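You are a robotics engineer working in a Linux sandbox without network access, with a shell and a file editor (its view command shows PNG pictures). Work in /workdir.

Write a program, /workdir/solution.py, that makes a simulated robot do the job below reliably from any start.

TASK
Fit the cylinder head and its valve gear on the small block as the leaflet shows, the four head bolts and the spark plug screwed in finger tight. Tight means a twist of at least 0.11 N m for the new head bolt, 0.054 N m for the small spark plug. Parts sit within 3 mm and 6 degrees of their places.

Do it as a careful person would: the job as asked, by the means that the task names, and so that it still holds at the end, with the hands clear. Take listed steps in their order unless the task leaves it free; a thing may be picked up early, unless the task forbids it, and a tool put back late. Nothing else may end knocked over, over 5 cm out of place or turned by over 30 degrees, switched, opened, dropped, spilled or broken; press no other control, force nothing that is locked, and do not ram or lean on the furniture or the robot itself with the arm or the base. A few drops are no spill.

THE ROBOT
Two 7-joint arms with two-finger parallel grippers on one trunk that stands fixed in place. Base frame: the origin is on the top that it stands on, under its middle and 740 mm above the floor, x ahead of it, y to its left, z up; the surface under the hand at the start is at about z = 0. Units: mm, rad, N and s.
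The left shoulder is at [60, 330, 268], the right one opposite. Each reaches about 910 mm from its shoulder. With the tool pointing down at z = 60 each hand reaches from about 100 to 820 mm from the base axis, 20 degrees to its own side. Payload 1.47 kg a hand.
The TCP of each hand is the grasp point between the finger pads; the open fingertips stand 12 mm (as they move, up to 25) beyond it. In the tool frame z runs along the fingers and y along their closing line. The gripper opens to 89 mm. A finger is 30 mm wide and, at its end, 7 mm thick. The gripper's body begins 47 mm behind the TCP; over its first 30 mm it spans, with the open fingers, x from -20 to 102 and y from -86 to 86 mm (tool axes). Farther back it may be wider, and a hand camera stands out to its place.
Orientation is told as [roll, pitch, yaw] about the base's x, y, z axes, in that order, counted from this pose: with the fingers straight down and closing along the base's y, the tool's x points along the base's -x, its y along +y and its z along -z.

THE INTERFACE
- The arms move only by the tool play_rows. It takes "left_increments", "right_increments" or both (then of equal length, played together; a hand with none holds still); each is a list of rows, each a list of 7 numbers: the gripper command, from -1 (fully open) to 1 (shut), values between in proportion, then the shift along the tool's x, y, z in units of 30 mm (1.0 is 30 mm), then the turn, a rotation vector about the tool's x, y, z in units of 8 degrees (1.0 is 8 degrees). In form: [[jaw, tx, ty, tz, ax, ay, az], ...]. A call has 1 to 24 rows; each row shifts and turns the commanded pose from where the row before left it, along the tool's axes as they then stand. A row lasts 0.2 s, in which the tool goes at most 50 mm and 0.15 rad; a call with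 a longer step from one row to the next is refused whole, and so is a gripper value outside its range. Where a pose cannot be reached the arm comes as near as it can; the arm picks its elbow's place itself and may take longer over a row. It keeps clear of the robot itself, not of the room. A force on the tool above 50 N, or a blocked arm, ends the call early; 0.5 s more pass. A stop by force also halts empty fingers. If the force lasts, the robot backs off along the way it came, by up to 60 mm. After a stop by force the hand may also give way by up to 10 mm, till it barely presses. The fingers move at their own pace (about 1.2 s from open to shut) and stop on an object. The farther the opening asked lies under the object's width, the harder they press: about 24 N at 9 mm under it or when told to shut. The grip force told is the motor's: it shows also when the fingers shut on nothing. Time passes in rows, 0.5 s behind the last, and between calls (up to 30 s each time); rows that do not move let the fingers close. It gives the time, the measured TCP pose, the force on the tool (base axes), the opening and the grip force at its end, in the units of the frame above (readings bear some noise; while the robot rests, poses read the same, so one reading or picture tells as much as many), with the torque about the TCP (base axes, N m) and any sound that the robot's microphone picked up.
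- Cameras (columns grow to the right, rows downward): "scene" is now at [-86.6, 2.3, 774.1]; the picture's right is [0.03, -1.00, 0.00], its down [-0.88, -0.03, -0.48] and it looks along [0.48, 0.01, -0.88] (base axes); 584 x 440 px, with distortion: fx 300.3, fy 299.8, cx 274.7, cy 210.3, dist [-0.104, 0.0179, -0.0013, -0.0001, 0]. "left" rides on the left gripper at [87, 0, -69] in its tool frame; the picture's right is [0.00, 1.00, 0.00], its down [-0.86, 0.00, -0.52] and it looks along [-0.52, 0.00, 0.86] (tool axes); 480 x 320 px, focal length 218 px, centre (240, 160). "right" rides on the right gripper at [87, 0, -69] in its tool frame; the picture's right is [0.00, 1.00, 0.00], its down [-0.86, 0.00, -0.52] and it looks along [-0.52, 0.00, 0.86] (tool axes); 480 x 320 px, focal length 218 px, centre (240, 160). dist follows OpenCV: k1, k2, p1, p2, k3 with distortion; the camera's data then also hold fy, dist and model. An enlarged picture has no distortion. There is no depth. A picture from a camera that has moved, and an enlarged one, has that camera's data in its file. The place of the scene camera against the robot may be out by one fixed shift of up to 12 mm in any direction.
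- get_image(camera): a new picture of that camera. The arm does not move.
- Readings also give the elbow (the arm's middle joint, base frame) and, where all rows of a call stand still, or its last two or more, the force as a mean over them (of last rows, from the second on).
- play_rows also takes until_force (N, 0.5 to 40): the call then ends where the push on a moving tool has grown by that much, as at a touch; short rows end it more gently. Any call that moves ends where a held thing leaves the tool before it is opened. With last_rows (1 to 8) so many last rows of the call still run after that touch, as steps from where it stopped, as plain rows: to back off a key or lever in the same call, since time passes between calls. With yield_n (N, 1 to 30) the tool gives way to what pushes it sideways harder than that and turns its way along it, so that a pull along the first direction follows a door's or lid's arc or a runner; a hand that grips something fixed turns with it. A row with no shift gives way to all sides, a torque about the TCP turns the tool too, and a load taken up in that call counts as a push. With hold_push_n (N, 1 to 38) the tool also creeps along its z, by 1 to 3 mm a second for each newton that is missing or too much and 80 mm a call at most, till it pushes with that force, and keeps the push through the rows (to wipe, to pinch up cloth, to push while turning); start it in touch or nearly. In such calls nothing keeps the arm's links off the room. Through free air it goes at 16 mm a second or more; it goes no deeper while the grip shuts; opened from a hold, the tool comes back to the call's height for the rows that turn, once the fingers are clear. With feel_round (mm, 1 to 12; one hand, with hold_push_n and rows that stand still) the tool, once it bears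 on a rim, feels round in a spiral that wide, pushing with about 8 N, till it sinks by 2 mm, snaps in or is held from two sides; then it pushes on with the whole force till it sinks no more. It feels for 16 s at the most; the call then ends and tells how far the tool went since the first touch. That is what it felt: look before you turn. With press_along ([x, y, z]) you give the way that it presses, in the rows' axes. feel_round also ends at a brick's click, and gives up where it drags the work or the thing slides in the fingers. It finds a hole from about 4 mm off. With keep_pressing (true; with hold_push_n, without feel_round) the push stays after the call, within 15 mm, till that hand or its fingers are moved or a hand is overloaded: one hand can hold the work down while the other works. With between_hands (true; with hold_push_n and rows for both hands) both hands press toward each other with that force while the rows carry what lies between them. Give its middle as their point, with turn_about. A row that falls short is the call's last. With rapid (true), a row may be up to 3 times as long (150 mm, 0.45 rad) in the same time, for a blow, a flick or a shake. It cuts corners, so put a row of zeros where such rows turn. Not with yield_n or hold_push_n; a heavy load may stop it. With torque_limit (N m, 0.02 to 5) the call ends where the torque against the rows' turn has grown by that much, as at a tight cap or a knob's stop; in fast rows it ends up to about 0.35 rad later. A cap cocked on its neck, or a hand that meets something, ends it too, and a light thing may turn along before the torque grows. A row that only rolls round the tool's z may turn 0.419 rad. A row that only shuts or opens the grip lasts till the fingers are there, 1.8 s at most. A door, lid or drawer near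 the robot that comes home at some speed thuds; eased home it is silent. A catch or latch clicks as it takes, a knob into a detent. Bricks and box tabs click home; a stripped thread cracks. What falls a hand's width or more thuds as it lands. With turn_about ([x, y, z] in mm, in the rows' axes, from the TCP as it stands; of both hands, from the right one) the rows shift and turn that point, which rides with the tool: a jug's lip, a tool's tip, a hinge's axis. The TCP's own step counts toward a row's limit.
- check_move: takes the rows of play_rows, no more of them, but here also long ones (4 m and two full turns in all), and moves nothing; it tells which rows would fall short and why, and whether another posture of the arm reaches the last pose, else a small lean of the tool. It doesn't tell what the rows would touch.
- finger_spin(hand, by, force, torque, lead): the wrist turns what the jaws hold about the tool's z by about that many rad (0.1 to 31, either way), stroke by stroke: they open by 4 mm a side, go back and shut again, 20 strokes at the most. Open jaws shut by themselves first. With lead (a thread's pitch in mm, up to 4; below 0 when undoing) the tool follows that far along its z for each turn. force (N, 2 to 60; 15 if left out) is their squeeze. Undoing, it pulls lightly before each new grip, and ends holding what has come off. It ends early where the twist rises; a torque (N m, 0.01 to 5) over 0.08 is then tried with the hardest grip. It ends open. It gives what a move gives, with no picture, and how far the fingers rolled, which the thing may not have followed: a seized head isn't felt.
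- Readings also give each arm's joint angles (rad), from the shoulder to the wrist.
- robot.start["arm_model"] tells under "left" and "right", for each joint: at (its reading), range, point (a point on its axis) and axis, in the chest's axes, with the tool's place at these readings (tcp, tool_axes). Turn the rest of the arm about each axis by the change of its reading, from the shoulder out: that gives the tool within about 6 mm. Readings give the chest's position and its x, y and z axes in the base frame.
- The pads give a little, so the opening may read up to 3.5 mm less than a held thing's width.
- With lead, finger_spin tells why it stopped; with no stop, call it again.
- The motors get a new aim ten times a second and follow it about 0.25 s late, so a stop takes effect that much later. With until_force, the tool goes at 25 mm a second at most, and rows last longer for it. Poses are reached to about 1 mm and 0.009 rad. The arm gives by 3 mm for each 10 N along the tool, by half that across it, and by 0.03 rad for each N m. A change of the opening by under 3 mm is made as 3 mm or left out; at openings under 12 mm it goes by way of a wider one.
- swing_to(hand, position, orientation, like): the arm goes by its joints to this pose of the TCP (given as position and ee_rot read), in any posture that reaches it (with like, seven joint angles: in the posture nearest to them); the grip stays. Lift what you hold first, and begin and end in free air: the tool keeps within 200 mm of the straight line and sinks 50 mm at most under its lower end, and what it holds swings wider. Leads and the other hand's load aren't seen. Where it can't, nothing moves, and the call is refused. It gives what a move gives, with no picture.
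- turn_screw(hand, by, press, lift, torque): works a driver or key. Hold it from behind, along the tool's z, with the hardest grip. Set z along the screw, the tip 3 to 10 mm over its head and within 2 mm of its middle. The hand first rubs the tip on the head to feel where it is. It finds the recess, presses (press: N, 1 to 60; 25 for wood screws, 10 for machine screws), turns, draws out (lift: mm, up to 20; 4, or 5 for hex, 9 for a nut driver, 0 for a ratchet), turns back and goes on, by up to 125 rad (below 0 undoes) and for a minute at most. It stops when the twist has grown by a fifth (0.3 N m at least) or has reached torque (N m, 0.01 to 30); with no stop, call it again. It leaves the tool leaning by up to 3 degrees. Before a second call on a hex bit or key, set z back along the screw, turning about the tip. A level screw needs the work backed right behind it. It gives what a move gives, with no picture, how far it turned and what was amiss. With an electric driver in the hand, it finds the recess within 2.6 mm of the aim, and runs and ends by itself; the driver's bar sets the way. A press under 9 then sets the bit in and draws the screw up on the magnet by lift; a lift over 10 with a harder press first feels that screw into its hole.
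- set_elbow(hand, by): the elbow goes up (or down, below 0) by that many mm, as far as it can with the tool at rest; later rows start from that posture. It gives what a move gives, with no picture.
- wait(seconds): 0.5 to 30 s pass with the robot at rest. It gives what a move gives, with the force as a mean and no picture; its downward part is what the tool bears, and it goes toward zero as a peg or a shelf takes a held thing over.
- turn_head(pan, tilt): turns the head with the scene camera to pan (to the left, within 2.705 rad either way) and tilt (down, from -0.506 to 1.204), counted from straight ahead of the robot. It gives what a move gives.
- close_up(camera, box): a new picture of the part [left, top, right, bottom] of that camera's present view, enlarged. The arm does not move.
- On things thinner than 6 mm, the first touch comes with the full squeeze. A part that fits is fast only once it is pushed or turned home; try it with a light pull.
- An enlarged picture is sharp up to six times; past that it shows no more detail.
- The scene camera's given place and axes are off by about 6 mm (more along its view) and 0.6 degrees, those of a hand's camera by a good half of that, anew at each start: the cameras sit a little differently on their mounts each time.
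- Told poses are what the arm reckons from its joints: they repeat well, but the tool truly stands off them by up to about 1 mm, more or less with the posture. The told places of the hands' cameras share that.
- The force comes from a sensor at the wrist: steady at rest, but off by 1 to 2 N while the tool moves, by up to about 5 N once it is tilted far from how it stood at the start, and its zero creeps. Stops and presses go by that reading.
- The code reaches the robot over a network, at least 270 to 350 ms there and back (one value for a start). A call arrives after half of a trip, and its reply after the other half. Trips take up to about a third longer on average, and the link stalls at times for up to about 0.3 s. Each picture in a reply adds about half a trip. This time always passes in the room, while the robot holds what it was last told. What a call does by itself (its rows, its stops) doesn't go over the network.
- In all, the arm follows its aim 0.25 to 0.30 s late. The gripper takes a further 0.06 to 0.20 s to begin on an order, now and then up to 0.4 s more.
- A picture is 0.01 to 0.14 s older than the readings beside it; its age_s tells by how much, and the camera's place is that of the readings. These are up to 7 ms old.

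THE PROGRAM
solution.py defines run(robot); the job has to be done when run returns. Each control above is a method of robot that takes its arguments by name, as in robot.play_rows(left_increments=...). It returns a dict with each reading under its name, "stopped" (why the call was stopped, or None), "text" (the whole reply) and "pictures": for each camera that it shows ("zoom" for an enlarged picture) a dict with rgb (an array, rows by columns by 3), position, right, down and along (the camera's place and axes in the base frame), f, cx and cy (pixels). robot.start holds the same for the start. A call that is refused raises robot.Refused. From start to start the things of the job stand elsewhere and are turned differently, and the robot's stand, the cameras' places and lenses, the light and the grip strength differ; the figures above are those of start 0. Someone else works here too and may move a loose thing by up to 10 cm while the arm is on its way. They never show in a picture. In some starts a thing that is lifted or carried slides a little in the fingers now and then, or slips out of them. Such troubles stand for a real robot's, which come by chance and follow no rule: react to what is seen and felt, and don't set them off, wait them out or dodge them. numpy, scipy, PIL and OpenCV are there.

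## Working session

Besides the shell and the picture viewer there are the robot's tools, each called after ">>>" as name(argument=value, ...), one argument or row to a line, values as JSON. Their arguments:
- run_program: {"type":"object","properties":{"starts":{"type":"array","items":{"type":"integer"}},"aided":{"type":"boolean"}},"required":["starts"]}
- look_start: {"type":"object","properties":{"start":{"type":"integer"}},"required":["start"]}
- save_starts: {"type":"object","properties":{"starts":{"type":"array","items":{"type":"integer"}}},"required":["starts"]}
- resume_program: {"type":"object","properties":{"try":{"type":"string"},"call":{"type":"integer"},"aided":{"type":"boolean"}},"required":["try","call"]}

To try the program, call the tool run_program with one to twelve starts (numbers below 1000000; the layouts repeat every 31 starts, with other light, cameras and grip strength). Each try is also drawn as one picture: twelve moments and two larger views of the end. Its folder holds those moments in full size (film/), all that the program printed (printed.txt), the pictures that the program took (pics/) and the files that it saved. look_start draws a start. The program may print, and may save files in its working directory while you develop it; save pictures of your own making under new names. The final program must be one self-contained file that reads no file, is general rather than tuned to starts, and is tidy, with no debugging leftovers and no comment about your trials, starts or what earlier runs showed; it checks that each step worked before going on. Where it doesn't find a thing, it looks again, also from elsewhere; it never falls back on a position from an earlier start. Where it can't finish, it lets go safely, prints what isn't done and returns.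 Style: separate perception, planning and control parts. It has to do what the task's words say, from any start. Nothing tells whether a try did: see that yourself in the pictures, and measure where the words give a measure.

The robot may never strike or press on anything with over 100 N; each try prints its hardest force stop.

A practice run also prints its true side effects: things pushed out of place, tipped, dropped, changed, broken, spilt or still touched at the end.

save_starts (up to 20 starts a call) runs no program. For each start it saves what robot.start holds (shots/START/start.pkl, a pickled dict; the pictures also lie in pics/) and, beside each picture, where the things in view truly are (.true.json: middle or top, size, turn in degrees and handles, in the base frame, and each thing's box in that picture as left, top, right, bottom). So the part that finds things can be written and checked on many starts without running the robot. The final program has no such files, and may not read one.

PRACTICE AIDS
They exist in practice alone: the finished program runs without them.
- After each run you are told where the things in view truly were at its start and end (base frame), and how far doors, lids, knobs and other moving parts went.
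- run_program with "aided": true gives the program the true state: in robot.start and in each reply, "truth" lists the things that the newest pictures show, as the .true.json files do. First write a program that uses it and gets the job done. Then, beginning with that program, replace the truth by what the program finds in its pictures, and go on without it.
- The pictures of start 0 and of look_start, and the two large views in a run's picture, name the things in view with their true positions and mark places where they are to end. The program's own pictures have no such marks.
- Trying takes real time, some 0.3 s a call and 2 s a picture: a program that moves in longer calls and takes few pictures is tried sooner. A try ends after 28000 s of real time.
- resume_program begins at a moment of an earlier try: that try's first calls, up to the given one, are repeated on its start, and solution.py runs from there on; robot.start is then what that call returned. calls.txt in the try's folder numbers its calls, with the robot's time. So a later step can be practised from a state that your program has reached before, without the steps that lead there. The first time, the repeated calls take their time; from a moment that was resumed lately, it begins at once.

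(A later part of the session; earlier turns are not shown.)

```bash
cd /workdir; cat src/f_job.py
```

```text
# ----------------------------------------------------------------------------------------------
# The job: looking
# ----------------------------------------------------------------------------------------------

class Eyes:
    """Takes the hands' cameras to where they are needed, and keeps the scene up to date."""

    def __init__(self, hands):
        self.hands, self.scene = hands, hands.scene
        self.sweeps = 0
        self.doubted = []       # places where a view from the side did not bear out the one from above

    # The whole bench

    def sweep_bench(self):
        """Views of the whole bench, from other places than the last time."""
        hands, views = self.hands, []
        for side in hands.in_turn():
            hands.use(side)
            own = [view for tool in survey_poses(side, self.sweeps % 2) if hands.visit([tool]) for view in hands.arm.overview()]
            if own and hands.arm.camera.wood is None:
                hands.arm.camera.wood = bench_hue(own)
            views += own
        self.sweeps += 1
        return views

    def calibrate(self, side, sweep):
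        hands, block = self.hands, self.scene.block
        hands.use(side)
        deck, camera = block.pose(BLOCK.edges[:, 0]), hands.arm.camera
        views = [view for tools in calibration_viewpoints(self.scene, side) if hands.visit(tools)
                 for view in hands.arm.pictures_of(deck, 12)]
        if len(views) < 5:
            views += [view for view in sweep if view.camera is camera and view.shows(deck.mean(0), 20)]
        block = calibrate(camera, views, block)
        if block:
            hands.blocks[side] = block.pose

    def get_bearings(self):
        hands, scene, views = self.hands, self.scene, []
        for arm in hands.arms.values():
            hands.fold(arm)
        while scene.block is None and self.sweeps < 2:
            views += self.sweep_bench()
            scene.find_block(views)
        if scene.block is None:
            raise Defeat('the block is not in sight')
        scene.map_heights(views)
        for side in hands.in_turn():
            self.calibrate(side, views)
        if not hands.blocks:
            raise Defeat('neither camera sees the block well')
        hands.use(min(hands.blocks, key=hands.sides().get))
        scene.take_stock(views)

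    def survey(self, wanted=None):
        self.scene.take_stock(self.sweep_bench(), wanted)

    def seek(self, kind, near):
        """Looks round a place for a part that is gone. Tells whether it was found."""
        hands, scene, before, views = self.hands, self.scene, self.scene.loose_ones(kind), []
        for turn in (-40, 40):
            yaw = plain_yaw(hands.arm.side, near) + turn
            if hands.visit(viewpoints(scene, hands.arm.side, near * [1, 1, 0], yaw, hands.arm.width, 340, 20)):
                views += hands.arm.overview()
        scene.find_missing(kind, views)
        if scene.loose_ones(kind) == before and apart(near, scene.block.pose.p) < 130:
            self.seek_on_work(kind)
        found = [part for part in scene.loose_ones(kind) if part not in before]
        if found and found[0].on_stand and apart(found[0].middle, near) > 12:
            self.survey()
        return bool(found)

    def seek_on_work(self, kind):
        scene, views = self.scene, []
        work = (scene.fitted_ones(HEAD) or [Part(GASKET, scene.block.pose.shifted(DECK * Z))])[0]
        for turn in (-70, 0, 70):
            views += self.look_at(work, plain_yaw(self.hands.arm.side, work.middle) + turn, lean=22, height=190)
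        scene.take_in(kind, search_work(kind, views, scene.parts) if views else [])

    # Single parts

    def look_at(self, part, yaw, lean=12, height=None):
        """Goes above a part and takes a picture of it; none where no viewpoint is in reach."""
        hands, corners = self.hands, part.corners
        top = np.array([*part.middle[:2], corners[:, 2].max()])
        tools = viewpoints(self.scene, hands.arm.side, top, yaw, hands.arm.width, height or 140 + part.kind.radius / 2, lean)
        return hands.arm.pictures_of(corners, 12) if hands.visit(tools) else []

    def sight(self, part, views, reach, trust=1.0, **plays):
        """Moves a part to where the views show it, or with less trust only part of the way. Tells whether they show it."""
        if not views:
            return False
        score, seen = locate(part, views, self.scene.besides(part), reach, 30 if part.period == 60 else 6, **plays)
        if score > convincing(part):
            part.pose = part.pose.turned(part.pose.turn_to(seen.pose), trust).shifted(trust * (seen.pose.p - part.pose.p))
        return score > convincing(part)

    def study_shaft(self, shaft, views):
        """Measures the camshaft's height, slope and roll from above and from two or three more sides."""
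        arm, along = self.hands.arm, bearing(shaft.pose.R[:, 0])
        lobes = arm.pictures_of(shaft.pose([(-18, 0, 0), (24, 0, 0)]), 15)
        for yaw in sorted(along + np.array([-65, 65, 180]), key=lambda yaw: wrap(yaw - plain_yaw(arm.side, shaft.middle))):
            slanted = self.look_at(shaft, yaw, lean=42, height=125)
            views = views + slanted
            lobes += arm.pictures_of(shaft.pose([(-18, 0, 0), (24, 0, 0)]), 15) if slanted else []
        self.sight(shaft, views, 3, height_play=10, tip_play=3)
        shaft.pose = read_roll(shaft, lobes, self.scene.besides(shaft))

    def study_fallen(self, part, views):
        """Measures, from above and from two more sides, how a part lies that may have fallen. Tells whether it is there."""
        yaw, others = self.hands.arm.pose.yaw, self.scene.besides(part)
        views = self.look_at(part, yaw - 60, lean=28) + self.look_at(part, yaw + 60, lean=28) + views
        score, seen = locate_fallen(part, views, others, 8, 12)
        if score > convincing(part):
            part.pose = (right_way_up(seen, views[-1:], others) if part.kind.hollow and not part.on_side else seen).pose
        return score > convincing(part)

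    def examine(self, way):
        """Measures a loose part from above. Gives the views."""
        part = way.part
        views = self.look_at(part, way.pick.yaw)
        if not views:
            raise Setback(f'no view of the {part.kind.name}', way.pick)
        fallen = self.scene.lost_ones(part.kind) and not (part.on_stand or part.on_block)
        if not (self.study_fallen(part, views) if fallen else self.sight(part, views, 8)) and not part.on_block:
            self.scene.lose(part)
            self.seek(part.kind, part.middle)
            raise Setback(f'the {part.kind.name} is not where it was')
        if part.kind is CAMSHAFT:
            self.study_shaft(part, views)
        return views

    def confirm(self, part, from_above):
        """Checks, from where the hand hovers, that a part is still there and as high as it was taken to be."""
        views, others = self.hands.arm.pictures_of(part.corners, 8), self.scene.besides(part)
        if share_in_sight(part, views[0], others) < 0.4 or any(apart(part.middle, place) < 3 for place in self.doubted):
            return
        score, seen = locate(part, views, others, 2.5, 3)
        if score > 0.8 * convincing(part) and apart(seen.middle, part.middle) < 2:
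            return
        _, seen = locate(part, from_above + views, others, 2, 3, height_play=10)
        score = min(agreement(seen, [view], others)[0] for view in from_above + views)
        if score < 0.8 * convincing(part) or seen.corners[:, 2].min() < -2:
            self.doubted.append(part.middle)
            raise Setback(f'the {part.kind.name} has moved')
        part.pose = seen.pose

    def watch_load(self, hold):
        """Sees how the held part lies between the pads by now."""
        hands, tool = self.hands, self.hands.arm.pose
        part = hands.held.moved(tool)
        part = follow_slide(part, hands.arm.pictures_of(part.corners, 8), part.pose(hold.point), tool.R[:, 1])
        hands.held = part.moved(tool.inverse())

    def look_over(self, part):
        """Measures a part on the block from above, and with it what it lies on. Tells whether the part was seen."""
        arm, scene = self.hands.arm, self.scene
        heads = scene.fitted_ones(HEAD)
        aslant = arm.pictures_of(part.corners, 10) if part.kind in (DOWEL, GASKET, HEAD, TAPPET, CAP) else []
        wide = self.look_at((heads or [part])[0], arm.pose.yaw, height=190)
        for other in heads + scene.bare_washers():
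            if other is not part:
                self.sight(other, wide, 4, trust=0.5 if other.kind is HEAD else 1)
        close = arm.pictures_of(part.corners, 10) if wide and part.kind.radius < 50 else wide
        seen = self.sight(part, close, 4) or self.sight(part, close, 14)
        if close and is_bare_hole(part, close):
            return False
        if aslant and close:
            seen |= self.notice_height(part, aslant + close)
        if seen and part.kind is CAMSHAFT:
            self.study_shaft(part, close)
        return seen or self.sight(part, self.look_at(part, arm.pose.yaw + 70), 6)

    def notice_height(self, part, views):
        """Tells whether views from two places show a part higher than it should be, and if so lifts it there."""
        others = self.scene.besides(part)
        score, seen = locate(part, views, others, 2, height_play=10, tip_play=4 * bool(part.period))
        clearly = score > max(0.8 * convincing(part), locate(part, views, others, 2)[0] + 0.05)
        higher = clearly and seen.middle[2] > part.middle[2] + 3.5
        if higher:
            part.pose = seen.pose
        return higher

    def gauge(self, part):
        """Measures how high a part stands, from where the hand hovers and from above."""
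        arm = self.hands.arm
        self.sight(part, arm.pictures_of(part.corners, 10) + self.look_at(part, arm.pose.yaw), 2, height_play=10)


# ----------------------------------------------------------------------------------------------
# The job: the leaflet, step by step
# ----------------------------------------------------------------------------------------------

class Job:
    TRIES = 16
    ROLL_PLAY = 3.5
    LOBE_ROOM = 6.5

    def __init__(self, robot):
        self.scene = Scene()
        self.hands = Hands(robot, self.scene)
        self.eyes = Eyes(self.hands)
        self.tight = []
        self.corrections = Counter()    # per seat, how often its part had to be taken again

    def do(self):
        self.eyes.get_bearings()
        for index, step in enumerate(STEPS):
            for _ in range(len(step.places) + 4):
                vacancies = self.vacancies(STEPS[:index + 1])
                if vacancies:
                    self.fill(*vacancies[0])
            if self.vacancies(STEPS[:index + 1]):
                raise Defeat('the parts do not stay on their seats')
            for part in self.scene.fitted_ones(step.kind) if step.thread else ():
                self.tighten(step, part)

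    def vacancies(self, steps):
        return [(step, place) for step in steps for place in step.places if not self.filled(step, place)]

    def filled(self, step, place):
        return bool(self.scene.fitted_ones(step.base) and self.scene.fitted_at(step.kind, step.seat(self.scene, place).p))

    def undone(self):
        screws = [part for step in STEPS if step.thread for part in self.scene.fitted_ones(step.kind)]
        return ([f'fit a {step.kind.name}' for step, _ in self.vacancies(STEPS)]
                + [f'tighten a {part.kind.name}' for part in screws if part not in self.tight])

    # Fitting

    def fill(self, step, place):
        """Puts a part on one seat."""
        hands, shunned, stopovers = self.hands, [], 0
        for _ in range(self.TRIES):
            way = None
            try:
                way, views = self.prepare(step, place, shunned, stopovers)
                hands.hover(way.pick, way.opening)
                self.eyes.confirm(way.part, views)
                if isinstance(way, Drag):
                    hands.drag(way)
                elif way.spot:
                    hands.take(way)
                    self.set_down(step, way)
                    stopovers += 1
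                else:
                    self.seat(step, place, way)
            except Setback as setback:
                print(f'Trying again: {setback}.')
                shunned += [(hands.arm.side, setback.tool)] if setback.tool and hands.arm else []
                if way and way.part not in self.scene.parts:
                    self.recover(step, place, way)
            if self.filled(step, place):
                return
        raise Defeat(f'the {step.kind.name} could not be fitted')

    def supply(self, kind):
        """The loose parts to choose from; one that lies askew on the block comes first."""
        scene = self.scene
        for attempt in range(4):
            if not scene.loose_ones(kind):
                scene.lost = scene.lost if attempt < 2 else scene.lost[-1:]
                self.eyes.survey(kind if attempt else None)
            if not scene.loose_ones(kind):
                self.eyes.seek_on_work(kind)
        if not scene.loose_ones(kind):
            raise Defeat(f'no {kind.name} is in sight')
        return [part for part in scene.loose_ones(kind) if part.on_block] or scene.loose_ones(kind)

    def prepare(self, step, place, shunned, stopovers):
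        """Plans a transfer that rests on a close look at its part, and that the arm says it can go."""
        hands, parts, views, seen_by = self.hands, self.supply(step.kind), [], None
        for _ in range(16):
            way = plan_move(self.scene, step, step.seat(self.scene, place), parts, hands.sides(), shunned, stopovers)
            if way is None:
                break
            hands.use(way.side)
            if seen_by != way.side:
                hands.arm.grip(way.opening)
                parts, views, seen_by = [way.part], self.eyes.examine(way), way.side
                continue
            paths = routes_of(self.scene, way, hands.arm.aim, hands.arm.twist, step, step.seat(self.scene, place))
            refused = next((path[-1] for path in paths if not hands.arm.can_reach(path)), None)
            if refused is None:
                return way, views
            shunned.append((way.side, refused))
        hands.park()
        for part in parts:
            if not part.on_block:
                self.scene.lose(part)
        raise Setback(f'no way to take the {step.kind.name}')

    def set_down(self, step, way, back=False):
        """Puts the held part on its new spot of the bench, or back where it was."""
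        hands, part = self.hands, way.part
        pose = part.pose if back else way.spot
        goal = pose @ hands.grasp if back else way.place(step, None, hands.grasp)
        if not hands.insert(goal, depth_in_rack(Part(part.kind, pose)) + 6, push=4, slack=8) and not back:
            hands.arm.rise(hands.HOVER, step=12)
            raise Setback(f'something lies under the {part.kind.name}', goal)
        hands.release()
        part.pose = pose
        self.scene.loose.append(part)

    def recover(self, step, place, way):
        """After a setback on the way, puts a part back where it was taken from, or looks for it if it got away."""
        hands, scene = self.hands, self.scene
        with suppress(Setback):
            if hands.held:
                return self.set_down(step, way, back=True)
        if hands.held:
            raise Defeat(f'the {step.kind.name} cannot be put back')
        last_seen, seat = scene.lost[-1].middle, step.seat(scene, place)
        hands.arm.rise(hands.HOVER, step=12)
        if not self.eyes.seek(step.kind, last_seen) and apart(last_seen, seat.p) < 25:
            self.inspect(step, place, Part(step.kind, seat @ (way.turn or Pose())), meant=False)

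    def bring(self, step, seat, way):
        """Takes a part, carries it over and presses it onto its seat."""
        hands = self.hands
        washer = self.scene.fitted_at(WASHER, seat.p) if step.kind is BOLT else None
        aim = seat.shifted((washer.pose.p - seat.p) * [0.5, 0.5, 0]) if washer else seat
        hands.take(way)
        if step.kind in WIDE_KINDS:
            hands.travel(way.place(step, aim, hands.grasp).shifted((step.entry + 18) * Z))
            self.eyes.watch_load(way.hold)
        goal = way.place(step, aim, hands.grasp)
        insert = hands.ease_in if step.snug else hands.insert
        if not insert(goal, step.entry - way.drop(step, aim, hands.grasp), step.push, step.slack):
            hands.arm.move(goal.shifted((step.entry + 8) * Z), step=12)
            raise Setback(f'the {step.kind.name} does not go in', goal)

    def turn_shaft(self, step, seat, way):
        """Turns the camshaft in its saddles, raised just so far that its lobes clear the tappets."""
        hands = self.hands
        hands.take(way, lift=max(1, seat.p[2] + self.LOBE_ROOM - way.part.pose.p[2]))
        goal = way.place(step, seat, hands.grasp)
        hands.swivel(goal.shifted(self.LOBE_ROOM * Z))
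        hands.lower(goal, step.push)

    def seat(self, step, place, way):
        """Puts a part on its seat and looks at it."""
        hands, scene, part = self.hands, self.scene, way.part
        seat = step.seat(scene, place)
        off = seat.inverse() @ part.pose
        if step.kind is CAMSHAFT and apart(off.p, (0, 0)) < 3.5 and off.p[2] < 7 and off.R[0, 0] > 0.995:
            self.turn_shaft(step, seat, way)
        else:
            self.bring(step, seat, way)
        part.pose = Pose((*(hands.arm.pose @ hands.held.pose).p[:2], seat.p[2]), (seat @ way.turn).R)
        hands.release()
        if not self.inspect(step, place, part, meant=abs(roll_of(way.turn)) < 1):
            scene.lose(part)
            if not self.eyes.seek(step.kind, seat.p):
                scene.fitted.append(part)

    def inspect(self, step, place, part, meant):
        """Looks for a part on its seat, and at the washers round it. Tells whether it was seen."""
        scene = self.scene
        scene.fitted.append(part)
        if not self.eyes.look_over(part):
            scene.fitted.remove(part)
            return False
        self.review(step, place, part, meant)
        for washer in scene.bare_washers():
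            if min(apart(washer.pose.p, step.seat(scene, hole).p) for hole in BOLT_HOLES) > 2.8:
                scene.loosen(washer)
        return True

    def review(self, step, place, part, meant):
        """Counts a part as loose again unless it lies well on its seat; each correction makes the test milder."""
        off = step.seat(self.scene, place).inverse() @ part.pose
        faults = [apart(off.p, (0, 0)) / step.play, off.p[2] / 3, abs(roll_of(off)) / self.ROLL_PLAY]
        if max(faults) > 1 + 0.35 * self.corrections[step, place]:
            self.corrections[step, place] += meant
            self.scene.loosen(part)

    # Tightening

    def tighten(self, step, part):
        """Screws a part in until it is tight and down."""
        hands, eyes, thread = self.hands, self.eyes, step.thread
        width = HOLDS[step.kind][0].width
        for _ in range(4):
            try:
                choice = screw_grasp(self.scene, step, part, hands.sides())
                if choice is None:
                    break
                side, tool = choice
                hands.use(side)
                hands.arm.grip(width + 8)
                eyes.sight(part, eyes.look_at(part, tool.yaw), 5)
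                _, tool = screw_grasp(self.scene, step, part, {side: 0}) or choice
                hands.hover(tool, width + 8)
                hands.reach_down(tool)
                tight, sunk = hands.screw_in(thread)
                hands.arm.rise(hands.HOVER + 10, step=12)
                home = step.seat(self.scene, (0, 0)).p[2] - thread.length
                part.pose = part.pose.shifted(-np.clip(sunk, 0, max(0, part.pose.p[2] - home)) * Z)
                if not tight or part.pose.p[2] > home + 2:
                    eyes.gauge(part)
                    part.pose.p[2] = np.clip(part.pose.p[2], home, home + thread.length)
                if tight and part.pose.p[2] < home + 2.5:
                    self.tight.append(part)
                    return
            except Setback as setback:
                print(f'Trying again: {setback}.')
        raise Defeat(f'the {step.kind.name} could not be tightened')

    def withdraw(self):
        """Lets go of what is held, low over the bench, and parks the arm."""
        hands = self.hands
        with suppress(Setback):
            if hands.held:
                hands.lower(hands.arm.pose.shifted(-hands.arm.pose.p[2] * Z), push=4)
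                hands.release()
        with suppress(Setback, Defeat):
            hands.park()


def run(robot):
    job = Job(robot)
    try:
        job.do()
    except (Setback, Defeat) as reason:
        print(f'Stopped: {reason}. Not done: {"; ".join(job.undone())}.')
    job.withdraw()
```

```bash
cd /workdir; cat dev/t64.py; echo ------; cat dev/t66.py; echo -----; cat dev/x_slip.py; echo ----; cat dev/t50.py
```

```text
from t55 import *
import collections
R=collections.defaultdict(list)
for run in sorted(os.listdir('/workdir/runs')):
    if run[:3] not in ('033','034'): continue
    V=views(run)
    for n,d in V.items():
        if d['who'][1]=='look_over' and V.get(n-1,{}).get('who',[0,0,0])[1:3]==['look_at','look_over']:
            v=vw(d); ps=[p for p in v.parts if p.on_block and p.kind in (WASHER,SPRING,GASKET) and v.shows(p.middle,5)]
            p=min(ps,key=lambda p:np.linalg.norm(v.project(p.middle)-(240,160)),default=None)
            if p is not None and np.linalg.norm(v.project(p.middle)-(240,160))<25 and p is [q for q in v.parts if q.on_block][-1]: R[p.kind.name].append((round(float(colour_share(p,[v])),2),run[9:],n))
        if d['who'][1:3]==['look_at','look_over']:
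            v=vw(d); p=[q for q in v.parts if q.on_block][-1]
            if p.kind is GASKET: R['gasket'].append((round(float(colour_share(p,[v])),2),run[9:],n))
for k,r in R.items(): print(k,len(r),sorted(r)[:7])
------
from t65 import *
sc,V=scene_at('034_start63',525); part=[p for p in sc.loose_ones(BOLT) if p.on_side][0]; part.pose=part.levelled().pose
w=plan_drag(sc,part,{'left':0,'right':8},[]); print(w and w.by)
chain(sc,STEPS[8],part)
sc,V=scene_at('034_start59',369); part=sc.loose_ones(WASHER)[0]; print(part.middle); sh=[]
for i in range(4):
    w=plan_move(sc,STEPS[7],STEPS[7].seat(sc,BOLT_HOLES[3]),[part],{'left':0,'right':8},sh,0); print(type(w).__name__,getattr(w,'by',None),crowding(sc,w.pick,w.opening,[part])); sh.append((w.side,w.pick))
-----


_LIMIT=62*60
_rng=[None]; _todo={}
def _plan_slips(j):
    _rng[0]=r=np.random.default_rng(int(abs(_rd()['left_position'][0]*10)+abs(j.scene.block.pose.p[1])))
    for k,p in ((DOWEL,.25),(GASKET,.1),(HEAD,.15),(SPRING,.25),(TAPPET,.3),(CAMSHAFT,.5),(CAP,.35),(WASHER,.7),(BOLT,.6),(PLUG,.5)):
        _todo[k]=int(r.random()<p)
_wrap(Eyes,'get_bearings',lambda e,r:_plan_slips(_J[0]))
_travel1=Hands.travel; _fresh=[False]
_wrap(Hands,'take',lambda h,r,way,lift=0:_fresh.__setitem__(0,way.turn is not None and not way.part.on_block))
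def _travel(h,goal):
    fresh,_fresh[0]=_fresh[0],False
    if fresh and h.held and _todo[h.held.kind] and (_rng[0].random()<.7 or h.held.kind.count==1 or _J[0].scene.missing(h.held.kind)+len(_J[0].scene.loose_ones(h.held.kind))<=1):
        _todo[h.held.kind]-=1; arm=h.arm; rows=arm._rows(h.path(goal),45,8.3)
        k=max(1,int(len(rows)*_rng[0].uniform(.1,.85))); k=max(1,min(k,len(rows)-3)); rows=rows[:k+2]
        for row,_ in rows[k-1:]: row[0]=Arm._jaw_for(h.held_width+14)
        for first in range(0,len(rows),24)[::-1][::-1]:
            arm._play([r for r,_ in rows[first:first+24]])
        arm.aim=arm.pose; arm.grip(0); _say(f'FORCED {h.held.kind.name} at {h.held.moved(arm.pose).middle.round()} tilt{arm.pose.tilt:.0f}')
        h.check_hold()
    _travel1(h,goal)
Hands.travel=_travel
def _truths(kind): return [(tuple(int(x) for x in t['centre']),t['tilt']) for t in _rd().get('truth',[]) if _NAMES[kind.name] in t['name']]
_wrap(Eyes,'seek',lambda e,r,kind,near:_say(f"   truth #{_N[1]} {_truths(kind)} believed {[(p.middle.round(),round(p.pose.R[2,2],1)) for p in e.scene.loose_ones(kind)]}"))
_wrap(Eyes,'seek_on_work',lambda e,r,kind:_say(f"WORK #{_N[1]} {_truths(kind)} believed {[(p.middle.round(),round(p.pose.R[2,2],1)) for p in e.scene.loose_ones(kind)]}"))
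_fill1=Job.fill
def _fill(j,step,place):
    try: _fill1(j,step,place)
    except Defeat:
        if step.kind in (HEAD,CAMSHAFT) or j.hands.held: raise
        _say(f'GIVEN UP {step.kind.name} {_truths(step.kind)}')
        j.scene.fitted.append(Part(step.kind,step.seat(j.scene,place)))
        if j.scene.missing(step.kind)<0: j.scene.loose.remove(j.scene.loose_ones(step.kind)[0])
        if j.hands.arm is None: j.hands.use('left')
Job.fill=_fill
Job.tighten=lambda j,step,part:j.tight.append(part)
----
from sw import *
def scene_at(run,n):
    f=f'/tmp/sc_{run}.pkl'
    if not os.path.exists(f):
        vs,tr,block,V=sweep_of(run); sc=Scene(); sc.block=block; sc.clutter|=True; sc.take_stock(vs); pickle.dump((sc.clutter,sc.relief),open(f,'wb'))
    V=views(run); sc=Scene(); sc.clutter,sc.relief=pickle.load(open(f,'rb')); ps=vw(V[n]).parts
    sc.block=ps[0]; sc.fitted=[p for p in ps[1:] if p.on_block]; sc.loose=[p for p in ps[1:] if not p.on_block]
    return sc,V
def say(sc,step,part,place=None,n=0):
    t=time.time(); seat=step.seat(sc,place or step.places[-1]); w=plan_move(sc,step,seat,[part],{'left':0,'right':8},[],n)
    if w is None: print('  none',f'{time.time()-t:.0f}s')
    elif isinstance(w,Drag): print('  drag',w.side,w.by.round(),w.share,'tilt',round(w.pick.tilt),'crowd',round(crowding(sc,w.pick,0,[part])),f'{time.time()-t:.0f}s')
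    else: print('  way',w.side,'hold',holds_of(part).index(w.hold),'lean',w.lean,'crowd',round(crowding(sc,w.pick,w.opening,[part])),w.spot and (w.spot.p.round(),round(w.spot.tilt)),f'{time.time()-t:.0f}s')
    return w
if __name__=='__main__':
  for run,n,K,rng in (('032_start39',316,WASHER,None),('032_start38',417,BOLT,None),('032_start47',465,TAPPET,None),('032_start18',1478,SPRING,None),('032_start38',119,SPRING,None),('032_start34',76,DOWEL,range(65,73)),('032_start45',485,HEAD,range(477,485)),('032_start43',118,GASKET,-1),('032_start34',402,HEAD,-1))[int(sys.argv[1])::2]:
    if run=='032_start39': 
        sc,V=scene_at(run,315); sc.loose.append(Part(WASHER,Pose((450,-180,0))))
    else: sc,V=scene_at(run,n)
    if rng==-1: sc.lost=[Part(K,Pose())]; sc.take_in(K,search_work(K,[vw(V[k]) for k in range(n-2,n+1)],sc.parts))
    elif rng: sc.lost=[Part(K,Pose())]; sc.find_missing(K,[vw(V[k]) for k in rng])
    part=sc.loose_ones(K)[-1]; step=next(s for s in STEPS if s.kind is K); print(run,K.name,part.middle.round(),round(part.pose.tilt))
    for i in range(4):
        w=say(sc,step,part,n=i)
        if w is None: break
        if isinstance(w,Drag): part.pose=part.pose.shifted(w.by*w.share)
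        elif w.spot: part.pose=w.spot
        else: break
```

```bash
cd /workdir; python3 dev/data.py dev/x_log.py; cd dev; (time timeout 500 python3 -u t64.py) 2>&1 | tail -12
```

```text
real	0m1.762s
user	0m1.736s
sys	0m0.179s
```

```bash
cd /workdir; cat src/c2_fit.py src/c4_scene.py
```

```text
# ----------------------------------------------------------------------------------------------
# Perception: fitting a part's model to the edges in pictures
# ----------------------------------------------------------------------------------------------

def visible_edges(part, view, others):
    """The part's edge points that the view shows, with their pixels and their normals in the picture.

    Last comes the number of points that a wider picture from the same place would show.
    """
    eye = view.eye.p
    points, tangents = part.outline(eye)
    for other in (part, view.hand, *others):
        aside = np.linalg.norm(np.cross(other.middle - eye, unit(part.middle - eye)))
        if aside < other.kind.radius + part.kind.radius:
            clear = ~other.hides(points, eye)
            points, tangents = points[clear], tangents[clear]
    pixels = view.project(points)
    seen = view.inside(pixels)
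    along = unit(view.project(points[seen] + 0.1 * tangents[seen]) - pixels[seen])
    return points[seen], pixels[seen], along @ [[0, 1], [-1, 0]], len(points)


def share_in_sight(part, view, others):
    """How much of what a part shows to the camera is in the picture and not behind other things."""
    points, _ = part.outline(view.eye.p)
    return len(visible_edges(part, view, others)[0]) / max(1, np.count_nonzero(~part.hides(points, view.eye.p)))


def agreement(part, views, others=(), shifts=np.zeros((1, 3)), blur=0.4):
    """For each shift of the part, how well the pictures' edges run along the model's: about 0 to 1.

    The ends of a part on its side count as much as its flanks, or any straight edge would pass for it.
    """
    total, count, least = np.zeros(len(shifts)), 0, 12
    for view in views:
        points, pixels, normals, unhidden = visible_edges(part, view, others)
        if len(points):
            doubled = np.stack([normals[:, 0] ** 2 - normals[:, 1] ** 2, 2 * normals[:, 0] * normals[:, 1]], 1)
            thin = 1 + len(points) * len(shifts) // 600_000
            if part.on_side:
                common = doubled.mean(0)
                doubled = (doubled - common) / max(0.3, 1 - common @ common)
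            field = view.edge_field(blur * view.scale(part.middle))
            found = view.sample(field, view.project(points[::thin] + shifts[:, None]))
            total += thin * (found * doubled[::thin]).sum((1, 2))
            count, least = count + len(points), max(least, 0.8 * unhidden)
    return total / max(count, least)


def by_score(result):
    return result[0]


def align(part, views, others, reach, turns=(0,)):
    """The best of the level shifts within reach and of these turns, with its agreement."""
    pitch = max(0.7, reach / 12)
    steps = pitch * np.arange(-int(reach / pitch), int(reach / pitch) + 1)
    shifts = np.array([[x, y, 0] for x in steps for y in steps if np.hypot(x, y) <= reach])
    results = []
    for turn in turns:
        turned = part.turned(Z, turn)
        scores = agreement(turned, views, others, shifts, 0.8 * pitch)
        results.append((scores.max(), turned.moved(Pose(shifts[scores.argmax()]))))
    return max(results, key=by_score)


@dataclass
class Matches:
    """Model points, in the part's own frame, and the edges found for them in one view."""
    view: View
    points: np.ndarray
    pixels: np.ndarray
    normals: np.ndarray
    weights: np.ndarray

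    def misses(self, pose):
        """By how many mm each model point misses its edge, weighted."""
        return ((self.view.project(pose(self.points)) - self.pixels) * self.normals).sum(1) * self.weights


def match_edges(part, view, others, reach):
    """Looks across each visible model edge, as far as `reach`, for the clearest step in colour."""
    points, pixels, normals, _ = visible_edges(part, view, others)
    if not len(points):
        return None
    scale = view.scale(part.middle)
    span = max(2.5, reach * scale)
    offsets = np.linspace(-span, span, 21)
    pitch = offsets[1] - offsets[0]
    profiles = view.sample(view.smooth(max(0.8, span / 6)), pixels[:, None] + offsets[:, None] * normals[:, None])
    slopes = np.linalg.norm(np.gradient(profiles, axis=1), axis=2) / (profiles.mean((1, 2)) + 25)[:, None]
    rows, best = np.arange(len(points)), (slopes * (1 - 0.6 * (offsets / span) ** 2)).argmax(1).clip(1, 19)
    before, peak, after = (slopes[rows, best + step] for step in (-1, 0, 1))
    between = np.clip((after - before) / np.maximum(2 * (2 * peak - before - after), 1e-6), -1, 1)
    found = pixels + (offsets[best] + between * pitch)[:, None] * normals
    strength = peak / pitch * max(1.0, span / 6)
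    weights = strength / np.hypot(strength, 0.04) * (peak >= 0.97 * np.maximum(before, after)) * view.inside(found)
    return Matches(view, part.pose.inverse()(points), found, normals, weights / scale)


def moved(pose, about, freedoms, amounts):
    """The pose after so many steps of each freedom; a freedom is a shift and a turn about a point."""
    twist = np.asarray(amounts) @ freedoms
    return pose.turned(twist[3:], 1, about).shifted(twist[:3])


def freedoms_of(shifts=(), turns=()):
    """Ways to move, each as long as the move that is to be expected along it."""
    freedoms = np.array([[*shift, 0, 0, 0] for shift in shifts] + [[0, 0, 0, *turn] for turn in turns], float)
    return freedoms[freedoms.any(1)]


def refine(part, views, others, freedoms, reaches=(1.6, 1.0, 0.6), about=None):
    """Moves the part along its freedoms until its edges lie on those in the views."""
    start, about, amounts = part.pose, part.middle if about is None else about, np.zeros(len(freedoms))
    for reach in reaches:
        matches = [found for found in (match_edges(part, view, others, reach) for view in views) if found]

        def misses(trial):
            pose = moved(start, about, freedoms, trial)
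            return np.concatenate([found.misses(pose) for found in matches] + [0.3 * trial])

        amounts = least_squares(misses, amounts, loss='cauchy', f_scale=reach / 4, max_nfev=12).x
        part = Part(part.kind, moved(start, about, freedoms, amounts))
    return part


def best_views(views, part, count=3):
    """The views of a part from the few places that look down on it most steeply."""
    showing = [view for view in views if view.inside(view.project(part.outline(view.eye.p)[0])).mean() > 0.1]
    slants = [round(1 - unit(view.eye.p - part.middle)[2], 3) for view in showing]
    return [view for view, slant in zip(showing, slants) if slant in sorted(set(slants))[:count]]


def locate(part, views, others=(), reach=6.0, turn=6.0, height_play=0.0, tip_play=0.0):
    """Finds a part near where it is thought to be. Gives the agreement and the part as found."""
    half = np.ptp(part.corners[:, :2], axis=0).max() / 2
    count = int(np.ceil(turn / np.degrees(1.8 / half))) if part.period else 0
    _, part = align(part, views, others, reach, turn / max(count, 1) * np.arange(-count, count + 1))
    freedoms = freedoms_of([3 * X, 3 * Y, height_play * Z], [6 * Z * bool(part.period), tip_play * X, tip_play * Y])
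    part = refine(part, views, others, freedoms, ((4, 3) if height_play > 8 else ()) + (1.6, 1.0, 0.6))
    return float(agreement(part, views, others)[0]), part


def resting(part, known):
    """The part, lifted onto the block's plate where it would else be sunk in it."""
    corners = part.corners
    for block in (other for other in known if other.kind is BLOCK):
        own = block.pose.inverse()(corners)
        sunk = (PLATE.distance(own * [1, 1, 0] + Z) < -0.5) & (own[:, 2] < PLATE.high[2])
        feet = own[:, 2] < own[:, 2].min() + 2
        if sunk[feet].mean() > 0.6:
            return part.moved(Pose((PLATE.high[2] - own[:, 2].min()) * Z))
        if sunk.any():
            return part.moved(Pose((PLATE.high[2] - own[sunk, 2].min()) / 2 * Z))
    return part


def locate_fallen(part, views, others, reach, turn):
    """Like `locate`, for a part that may also have come to rest on something, or with one side raised."""
    score, flat = locate(part if part.on_block else resting(part.levelled(), others), views, others, reach, turn)
    guesses, size = [flat, part], part.kind.radius
    for tipped in (flat.turned(heading(angle), 6 + 120 / size) for angle in range(0, 360, 45)):
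        guesses.append(tipped.moved(Pose((flat.corners[:, 2].min() - tipped.corners[:, 2].min()) * Z)))
    aligned = sorted((align(guess, views, others, 8 + size / 6, (-5, 0, 5)) for guess in guesses), key=by_score)
    results = [(score, flat)]
    for _, guess in aligned[-3:]:
        better, askew = locate(guess, views, others, 3, 3, height_play=10, tip_play=5)
        heights = askew.unrolled().corners[:, 2]
        if better > score + 0.08 and heights.min() > -3 and np.abs(heights - flat.corners[:, 2]).max() > 3.5:
            results.append((better - 0.05, askew.unrolled()))
    return max(results, key=by_score)


def colour_share(part, views):
    """How much of what the views show just inside a part's rim has its colour."""
    points = 0.8 * part.corners + 0.2 * part.middle
    return np.mean([view.sample(np.float32(view.material(part.kind.material)), view.project(points[None])) for view in views])


def is_bare_hole(part, views):
    """The rim of an empty seat can pass for the edge of its part; the colour tells them apart."""
    if part.kind is DOWEL:
        return any(view.sample(view.colours()[0], view.project(part.pose([[24 * Z]]))).item() < 4.3 for view in views)
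    return part.kind.material != 'steel' and colour_share(part, views) < 0.1


def follow_slide(part, views, pivot, closing):
    """A held part as the views show it: between the pads it may have sunk, or swung about the closing line."""
    lever = np.linalg.norm(np.cross(part.corners - pivot, closing), axis=1).max()
    sinkings, results = np.outer(np.arange(-1, 12), -Z), []
    for swing in np.linspace(-24, 24, 2 * int(lever / 4) + 5):
        swung = part.pose.turned(closing, swing, pivot)
        scores = agreement(Part(part.kind, swung), views, (), sinkings, 0.8)
        results.append((scores.max() - abs(swing) / 300, Part(part.kind, swung.shifted(sinkings[scores.argmax()]))))
    freedoms = freedoms_of([Z, 0.5 * np.cross(Z, closing), 0.3 * closing], [60 / lever * closing])
    still, slid = (refine(start, views, (), freedoms, (1.0, 0.6), pivot)
                   for start in (part, max(results, key=by_score)[1]))
    clearly = agreement(slid, views)[0] > max(0.3, agreement(still, views)[0] + 0.17)
    return slid if clearly and np.linalg.norm(slid.corners - part.corners, axis=1).max() > 2.5 else part


def right_way_up(part, views, others):
    """A level part with a hollow underside, upright or upside down as the views show it.

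    The few edges of its top are also found on its underside, so that upright it has to win clearly.
    """
    results = [locate(guess, views, others, 1.5) for guess in (part, part.turned(part.pose.R[:, 1], 180))]
    return max(results, key=lambda result: result[0] - 0.11 * result[1].upright)[1]


def read_roll(shaft, views, others):
    """The camshaft's pose, rolled about its axis to where the views show its lobes."""
    rolls = np.arange(-180, 180, 2.5)
    scores = np.zeros(len(rolls))
    for view in views:
        seen = refine(shaft, [view], others, freedoms_of([X, Y]))
        for index, roll in enumerate(rolls):
            for kind in LOBES:
                scores[index] += agreement(Part(kind, seen.pose @ Pose(R=rotation(X, roll))), [view], [seen, *others], blur=0.25)[0]
    return shaft.pose @ Pose(R=rotation(X, rolls[ndimage.gaussian_filter1d(scores, 1.5, mode='wrap').argmax()]))


def roll_of(pose):
    """By how much a level shaft's lobes are turned from pointing up."""
    return bearing([pose.R[2, 2], pose.R[2, 1]])


# ----------------------------------------------------------------------------------------------
# Perception: what stands where
# ----------------------------------------------------------------------------------------------

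LEVELS = np.array([6, 10, 18, 30, 44, 70, 100, 130, 165, 200, 240, 280])
CONVINCING = {CAMSHAFT: 0.25, PLUG: 0.42, DOWEL: 0.45}


def convincing(part):
    """The least agreement at which a part is taken to be there. On its side, its flanks mirror the bench."""
    return CONVINCING.get(part.kind, 0.5) * (0.85 if part.on_side else 1)


class Scene:
    """The parts as last seen, and the height of whatever else stands on the bench."""

    def __init__(self):
        self.block, self.loose, self.fitted = None, [], []
        self.lost = []          # parts that slipped away, or were not where they seemed to be
        self.clutter = np.zeros(BENCH.shape, bool)
        self.relief = np.full((*BENCH.shape, len(LEVELS)), 500, np.float32)     # the mm to what reaches each level

    @property
    def parts(self):
        return [self.block, *self.fitted, *self.loose] if self.block else []

    def besides(self, *parts):
        return [other for other in self.parts if other not in parts]

    def loose_ones(self, kind):
        return [part for part in self.loose if part.kind is kind]

    def fitted_ones(self, kind):
        return [part for part in self.besides(*self.loose) if part.kind is kind]

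    def fitted_at(self, kind, place):
        return next((part for part in self.fitted_ones(kind) if apart(part.pose.p, place) < 10), None)

    def bare_washers(self):
        """The fitted washers that no bolt holds yet."""
        return [washer for washer in self.fitted_ones(WASHER) if not self.fitted_at(BOLT, washer.pose.p)]

    def loosen(self, part):
        self.fitted.remove(part)
        self.loose.append(part)

    def lose(self, part):
        if part in self.loose:
            self.loose.remove(part)
        self.lost.append(part)

    def lost_ones(self, kind):
        return [part for part in self.lost if part.kind is kind]

    def missing(self, kind):
        return kind.count - len(self.loose_ones(kind)) - len(self.fitted_ones(kind))

    def supposing(self, part, instead):
        """The scene as it would be with one loose part in the place of another."""
        scene = copy(self)
        scene.loose = [part if other is instead else other for other in self.loose]
        return scene

    def see_block_at(self, pose):
        """Each arm has its own reckoning of the block; what is fitted on it goes along."""
        was = self.block.pose
        for part in (self.block, *self.fitted):
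            part.pose = part.pose.turned(Z, pose.yaw - was.yaw, was.p).shifted(pose.p - was.p)

    def find_block(self, views):
        self.clutter = find_clutter(views)
        cameras = {id(view.camera): view.camera for view in views}.values()
        results = [result for camera in cameras for result in search(
            BLOCK, [view for view in views if view.camera is camera], [], self.clutter)]
        score, block = max(results, key=by_score, default=(0, None))
        if score > 0.6:
            self.block = Part(BLOCK, Pose.level(block.pose.p * [1, 1, 0], block.pose.yaw))

    def take_stock(self, views, wanted=None):
        """Brings the scene up to date with views of the whole bench. For a wanted kind a poorer likeness will do."""
        self.clutter &= find_clutter(views)
        for part in list(self.loose):
            near = best_views(views, part)
            if near and locate(part, near, self.besides(part))[0] < 0.8 * convincing(part):
                self.lose(part)
        for kind in LOOSE_KINDS:
            self.find_missing(kind, views, 0.75 if kind is wanted else 1)
        self.map_heights(views)

    def find_missing(self, kind, views, bar=1.0):
        """Looks on the bench for the parts of a kind that are not known."""
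        if self.missing(kind) > 0:
            self.take_in(kind, search(kind, views, self.parts, self.clutter, fallen=bool(self.lost_ones(kind))), bar)

    def take_in(self, kind, results, bar=1.0):
        """Adds the convincing results of a search, but none where a part was twice sought in vain."""
        found = [part for score, part in results if score > bar * convincing(part) and not self._is_lettering(part)
                 and sum(apart(part.middle, gone.middle) < 4 for gone in self.lost_ones(kind)) < 2]
        self.loose += found[:self.missing(kind)]
        self._line_up_washers()

    def _is_lettering(self, part):
        """The white letters on the block's plate look much like a small steel part."""
        return part.kind.material == 'steel' and LETTERING.distance(self.block.pose.inverse()(part.middle)) < 0

    def _line_up_washers(self):
        """Washers on their rail get their x axis along it."""
        washers = [part for part in self.loose + self.lost if part.kind is WASHER and part.on_stand]
        places = np.array([part.pose.p for part in washers])
        if washers and np.ptp(places, axis=0).max() > 20:
            along = np.linalg.svd(places - places.mean(0))[2][0]
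            for part in washers:
                part.pose = Pose.level(part.pose.p, bearing(along))

    def map_heights(self, views):
        """Racks get the height that goes with their parts; wider things reach up as far as no view sees through."""
        stuff = ndimage.binary_opening(material_map(views, 'not bare', 3, self.parts) > 0.7, np.ones((5, 5)))
        stuff = ndimage.binary_closing(stuff, np.ones((7, 7)))
        heights = 30.0 * stuff
        places = BENCH.place(np.moveaxis(np.indices(BENCH.shape)[::-1], 0, -1))
        nearest = np.full(BENCH.shape, 30.0)
        for part in (part for part in self.loose if part.on_stand and part.kind is not CAMSHAFT):
            beyond = np.linalg.norm(places - part.middle[:2], axis=-1) - part.kind.radius / 3
            heights[stuff & (beyond < nearest)] = part.kind.stand
            BENCH.fill(heights, part.corners, part.kind.stand)
            nearest = np.minimum(nearest, beyond)
        foreign = stuff & (material_map(views, 'ground', 3) < 0.3)
        tall = self.clutter | foreign & (signed_distance(signed_distance(foreign) < -16) < 24)
        for below, level in zip(LEVELS[3:], LEVELS[4:]):
            heights[tall] = level
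            tall &= material_map(views, 'ground', level) < 0.2
        self.relief = np.dstack([signed_distance(heights > below) for below in (0, *LEVELS[:-1])])

    def clearances(self, points, besides=()):
        """For the bench with what stands on it, and for each part nearby, the mm from each point; below 0 inside."""
        aside, above = BENCH.read(self.relief, points), points[:, 2:] - LEVELS
        outside = np.hypot(np.maximum(aside, 0), np.maximum(above, 0))
        yield np.minimum(points[:, 2] + 1.0, np.where(outside > 0, outside, np.maximum(aside, above)).min(1))
        for part in self.besides(*besides):
            near = ((points - part.middle) ** 2).sum(1) < (part.kind.radius + 30) ** 2
            if near.any():
                room = np.full(len(points), 30.0)
                room[near] = part.distance(points[near])
                yield room

    def clearance(self, points):
        """The mm from the nearest of the points to the nearest thing."""
        return min(room.min() for room in self.clearances(points))

    def open_ground(self, places, besides=()):
        """For each place on the bench the mm to the nearest thing that stands on it."""
        rooms = [part.distance(places) for part in self.besides(*besides)]
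        return np.min([BENCH.read(self.relief, places)[:, 0], *rooms], 0)
```

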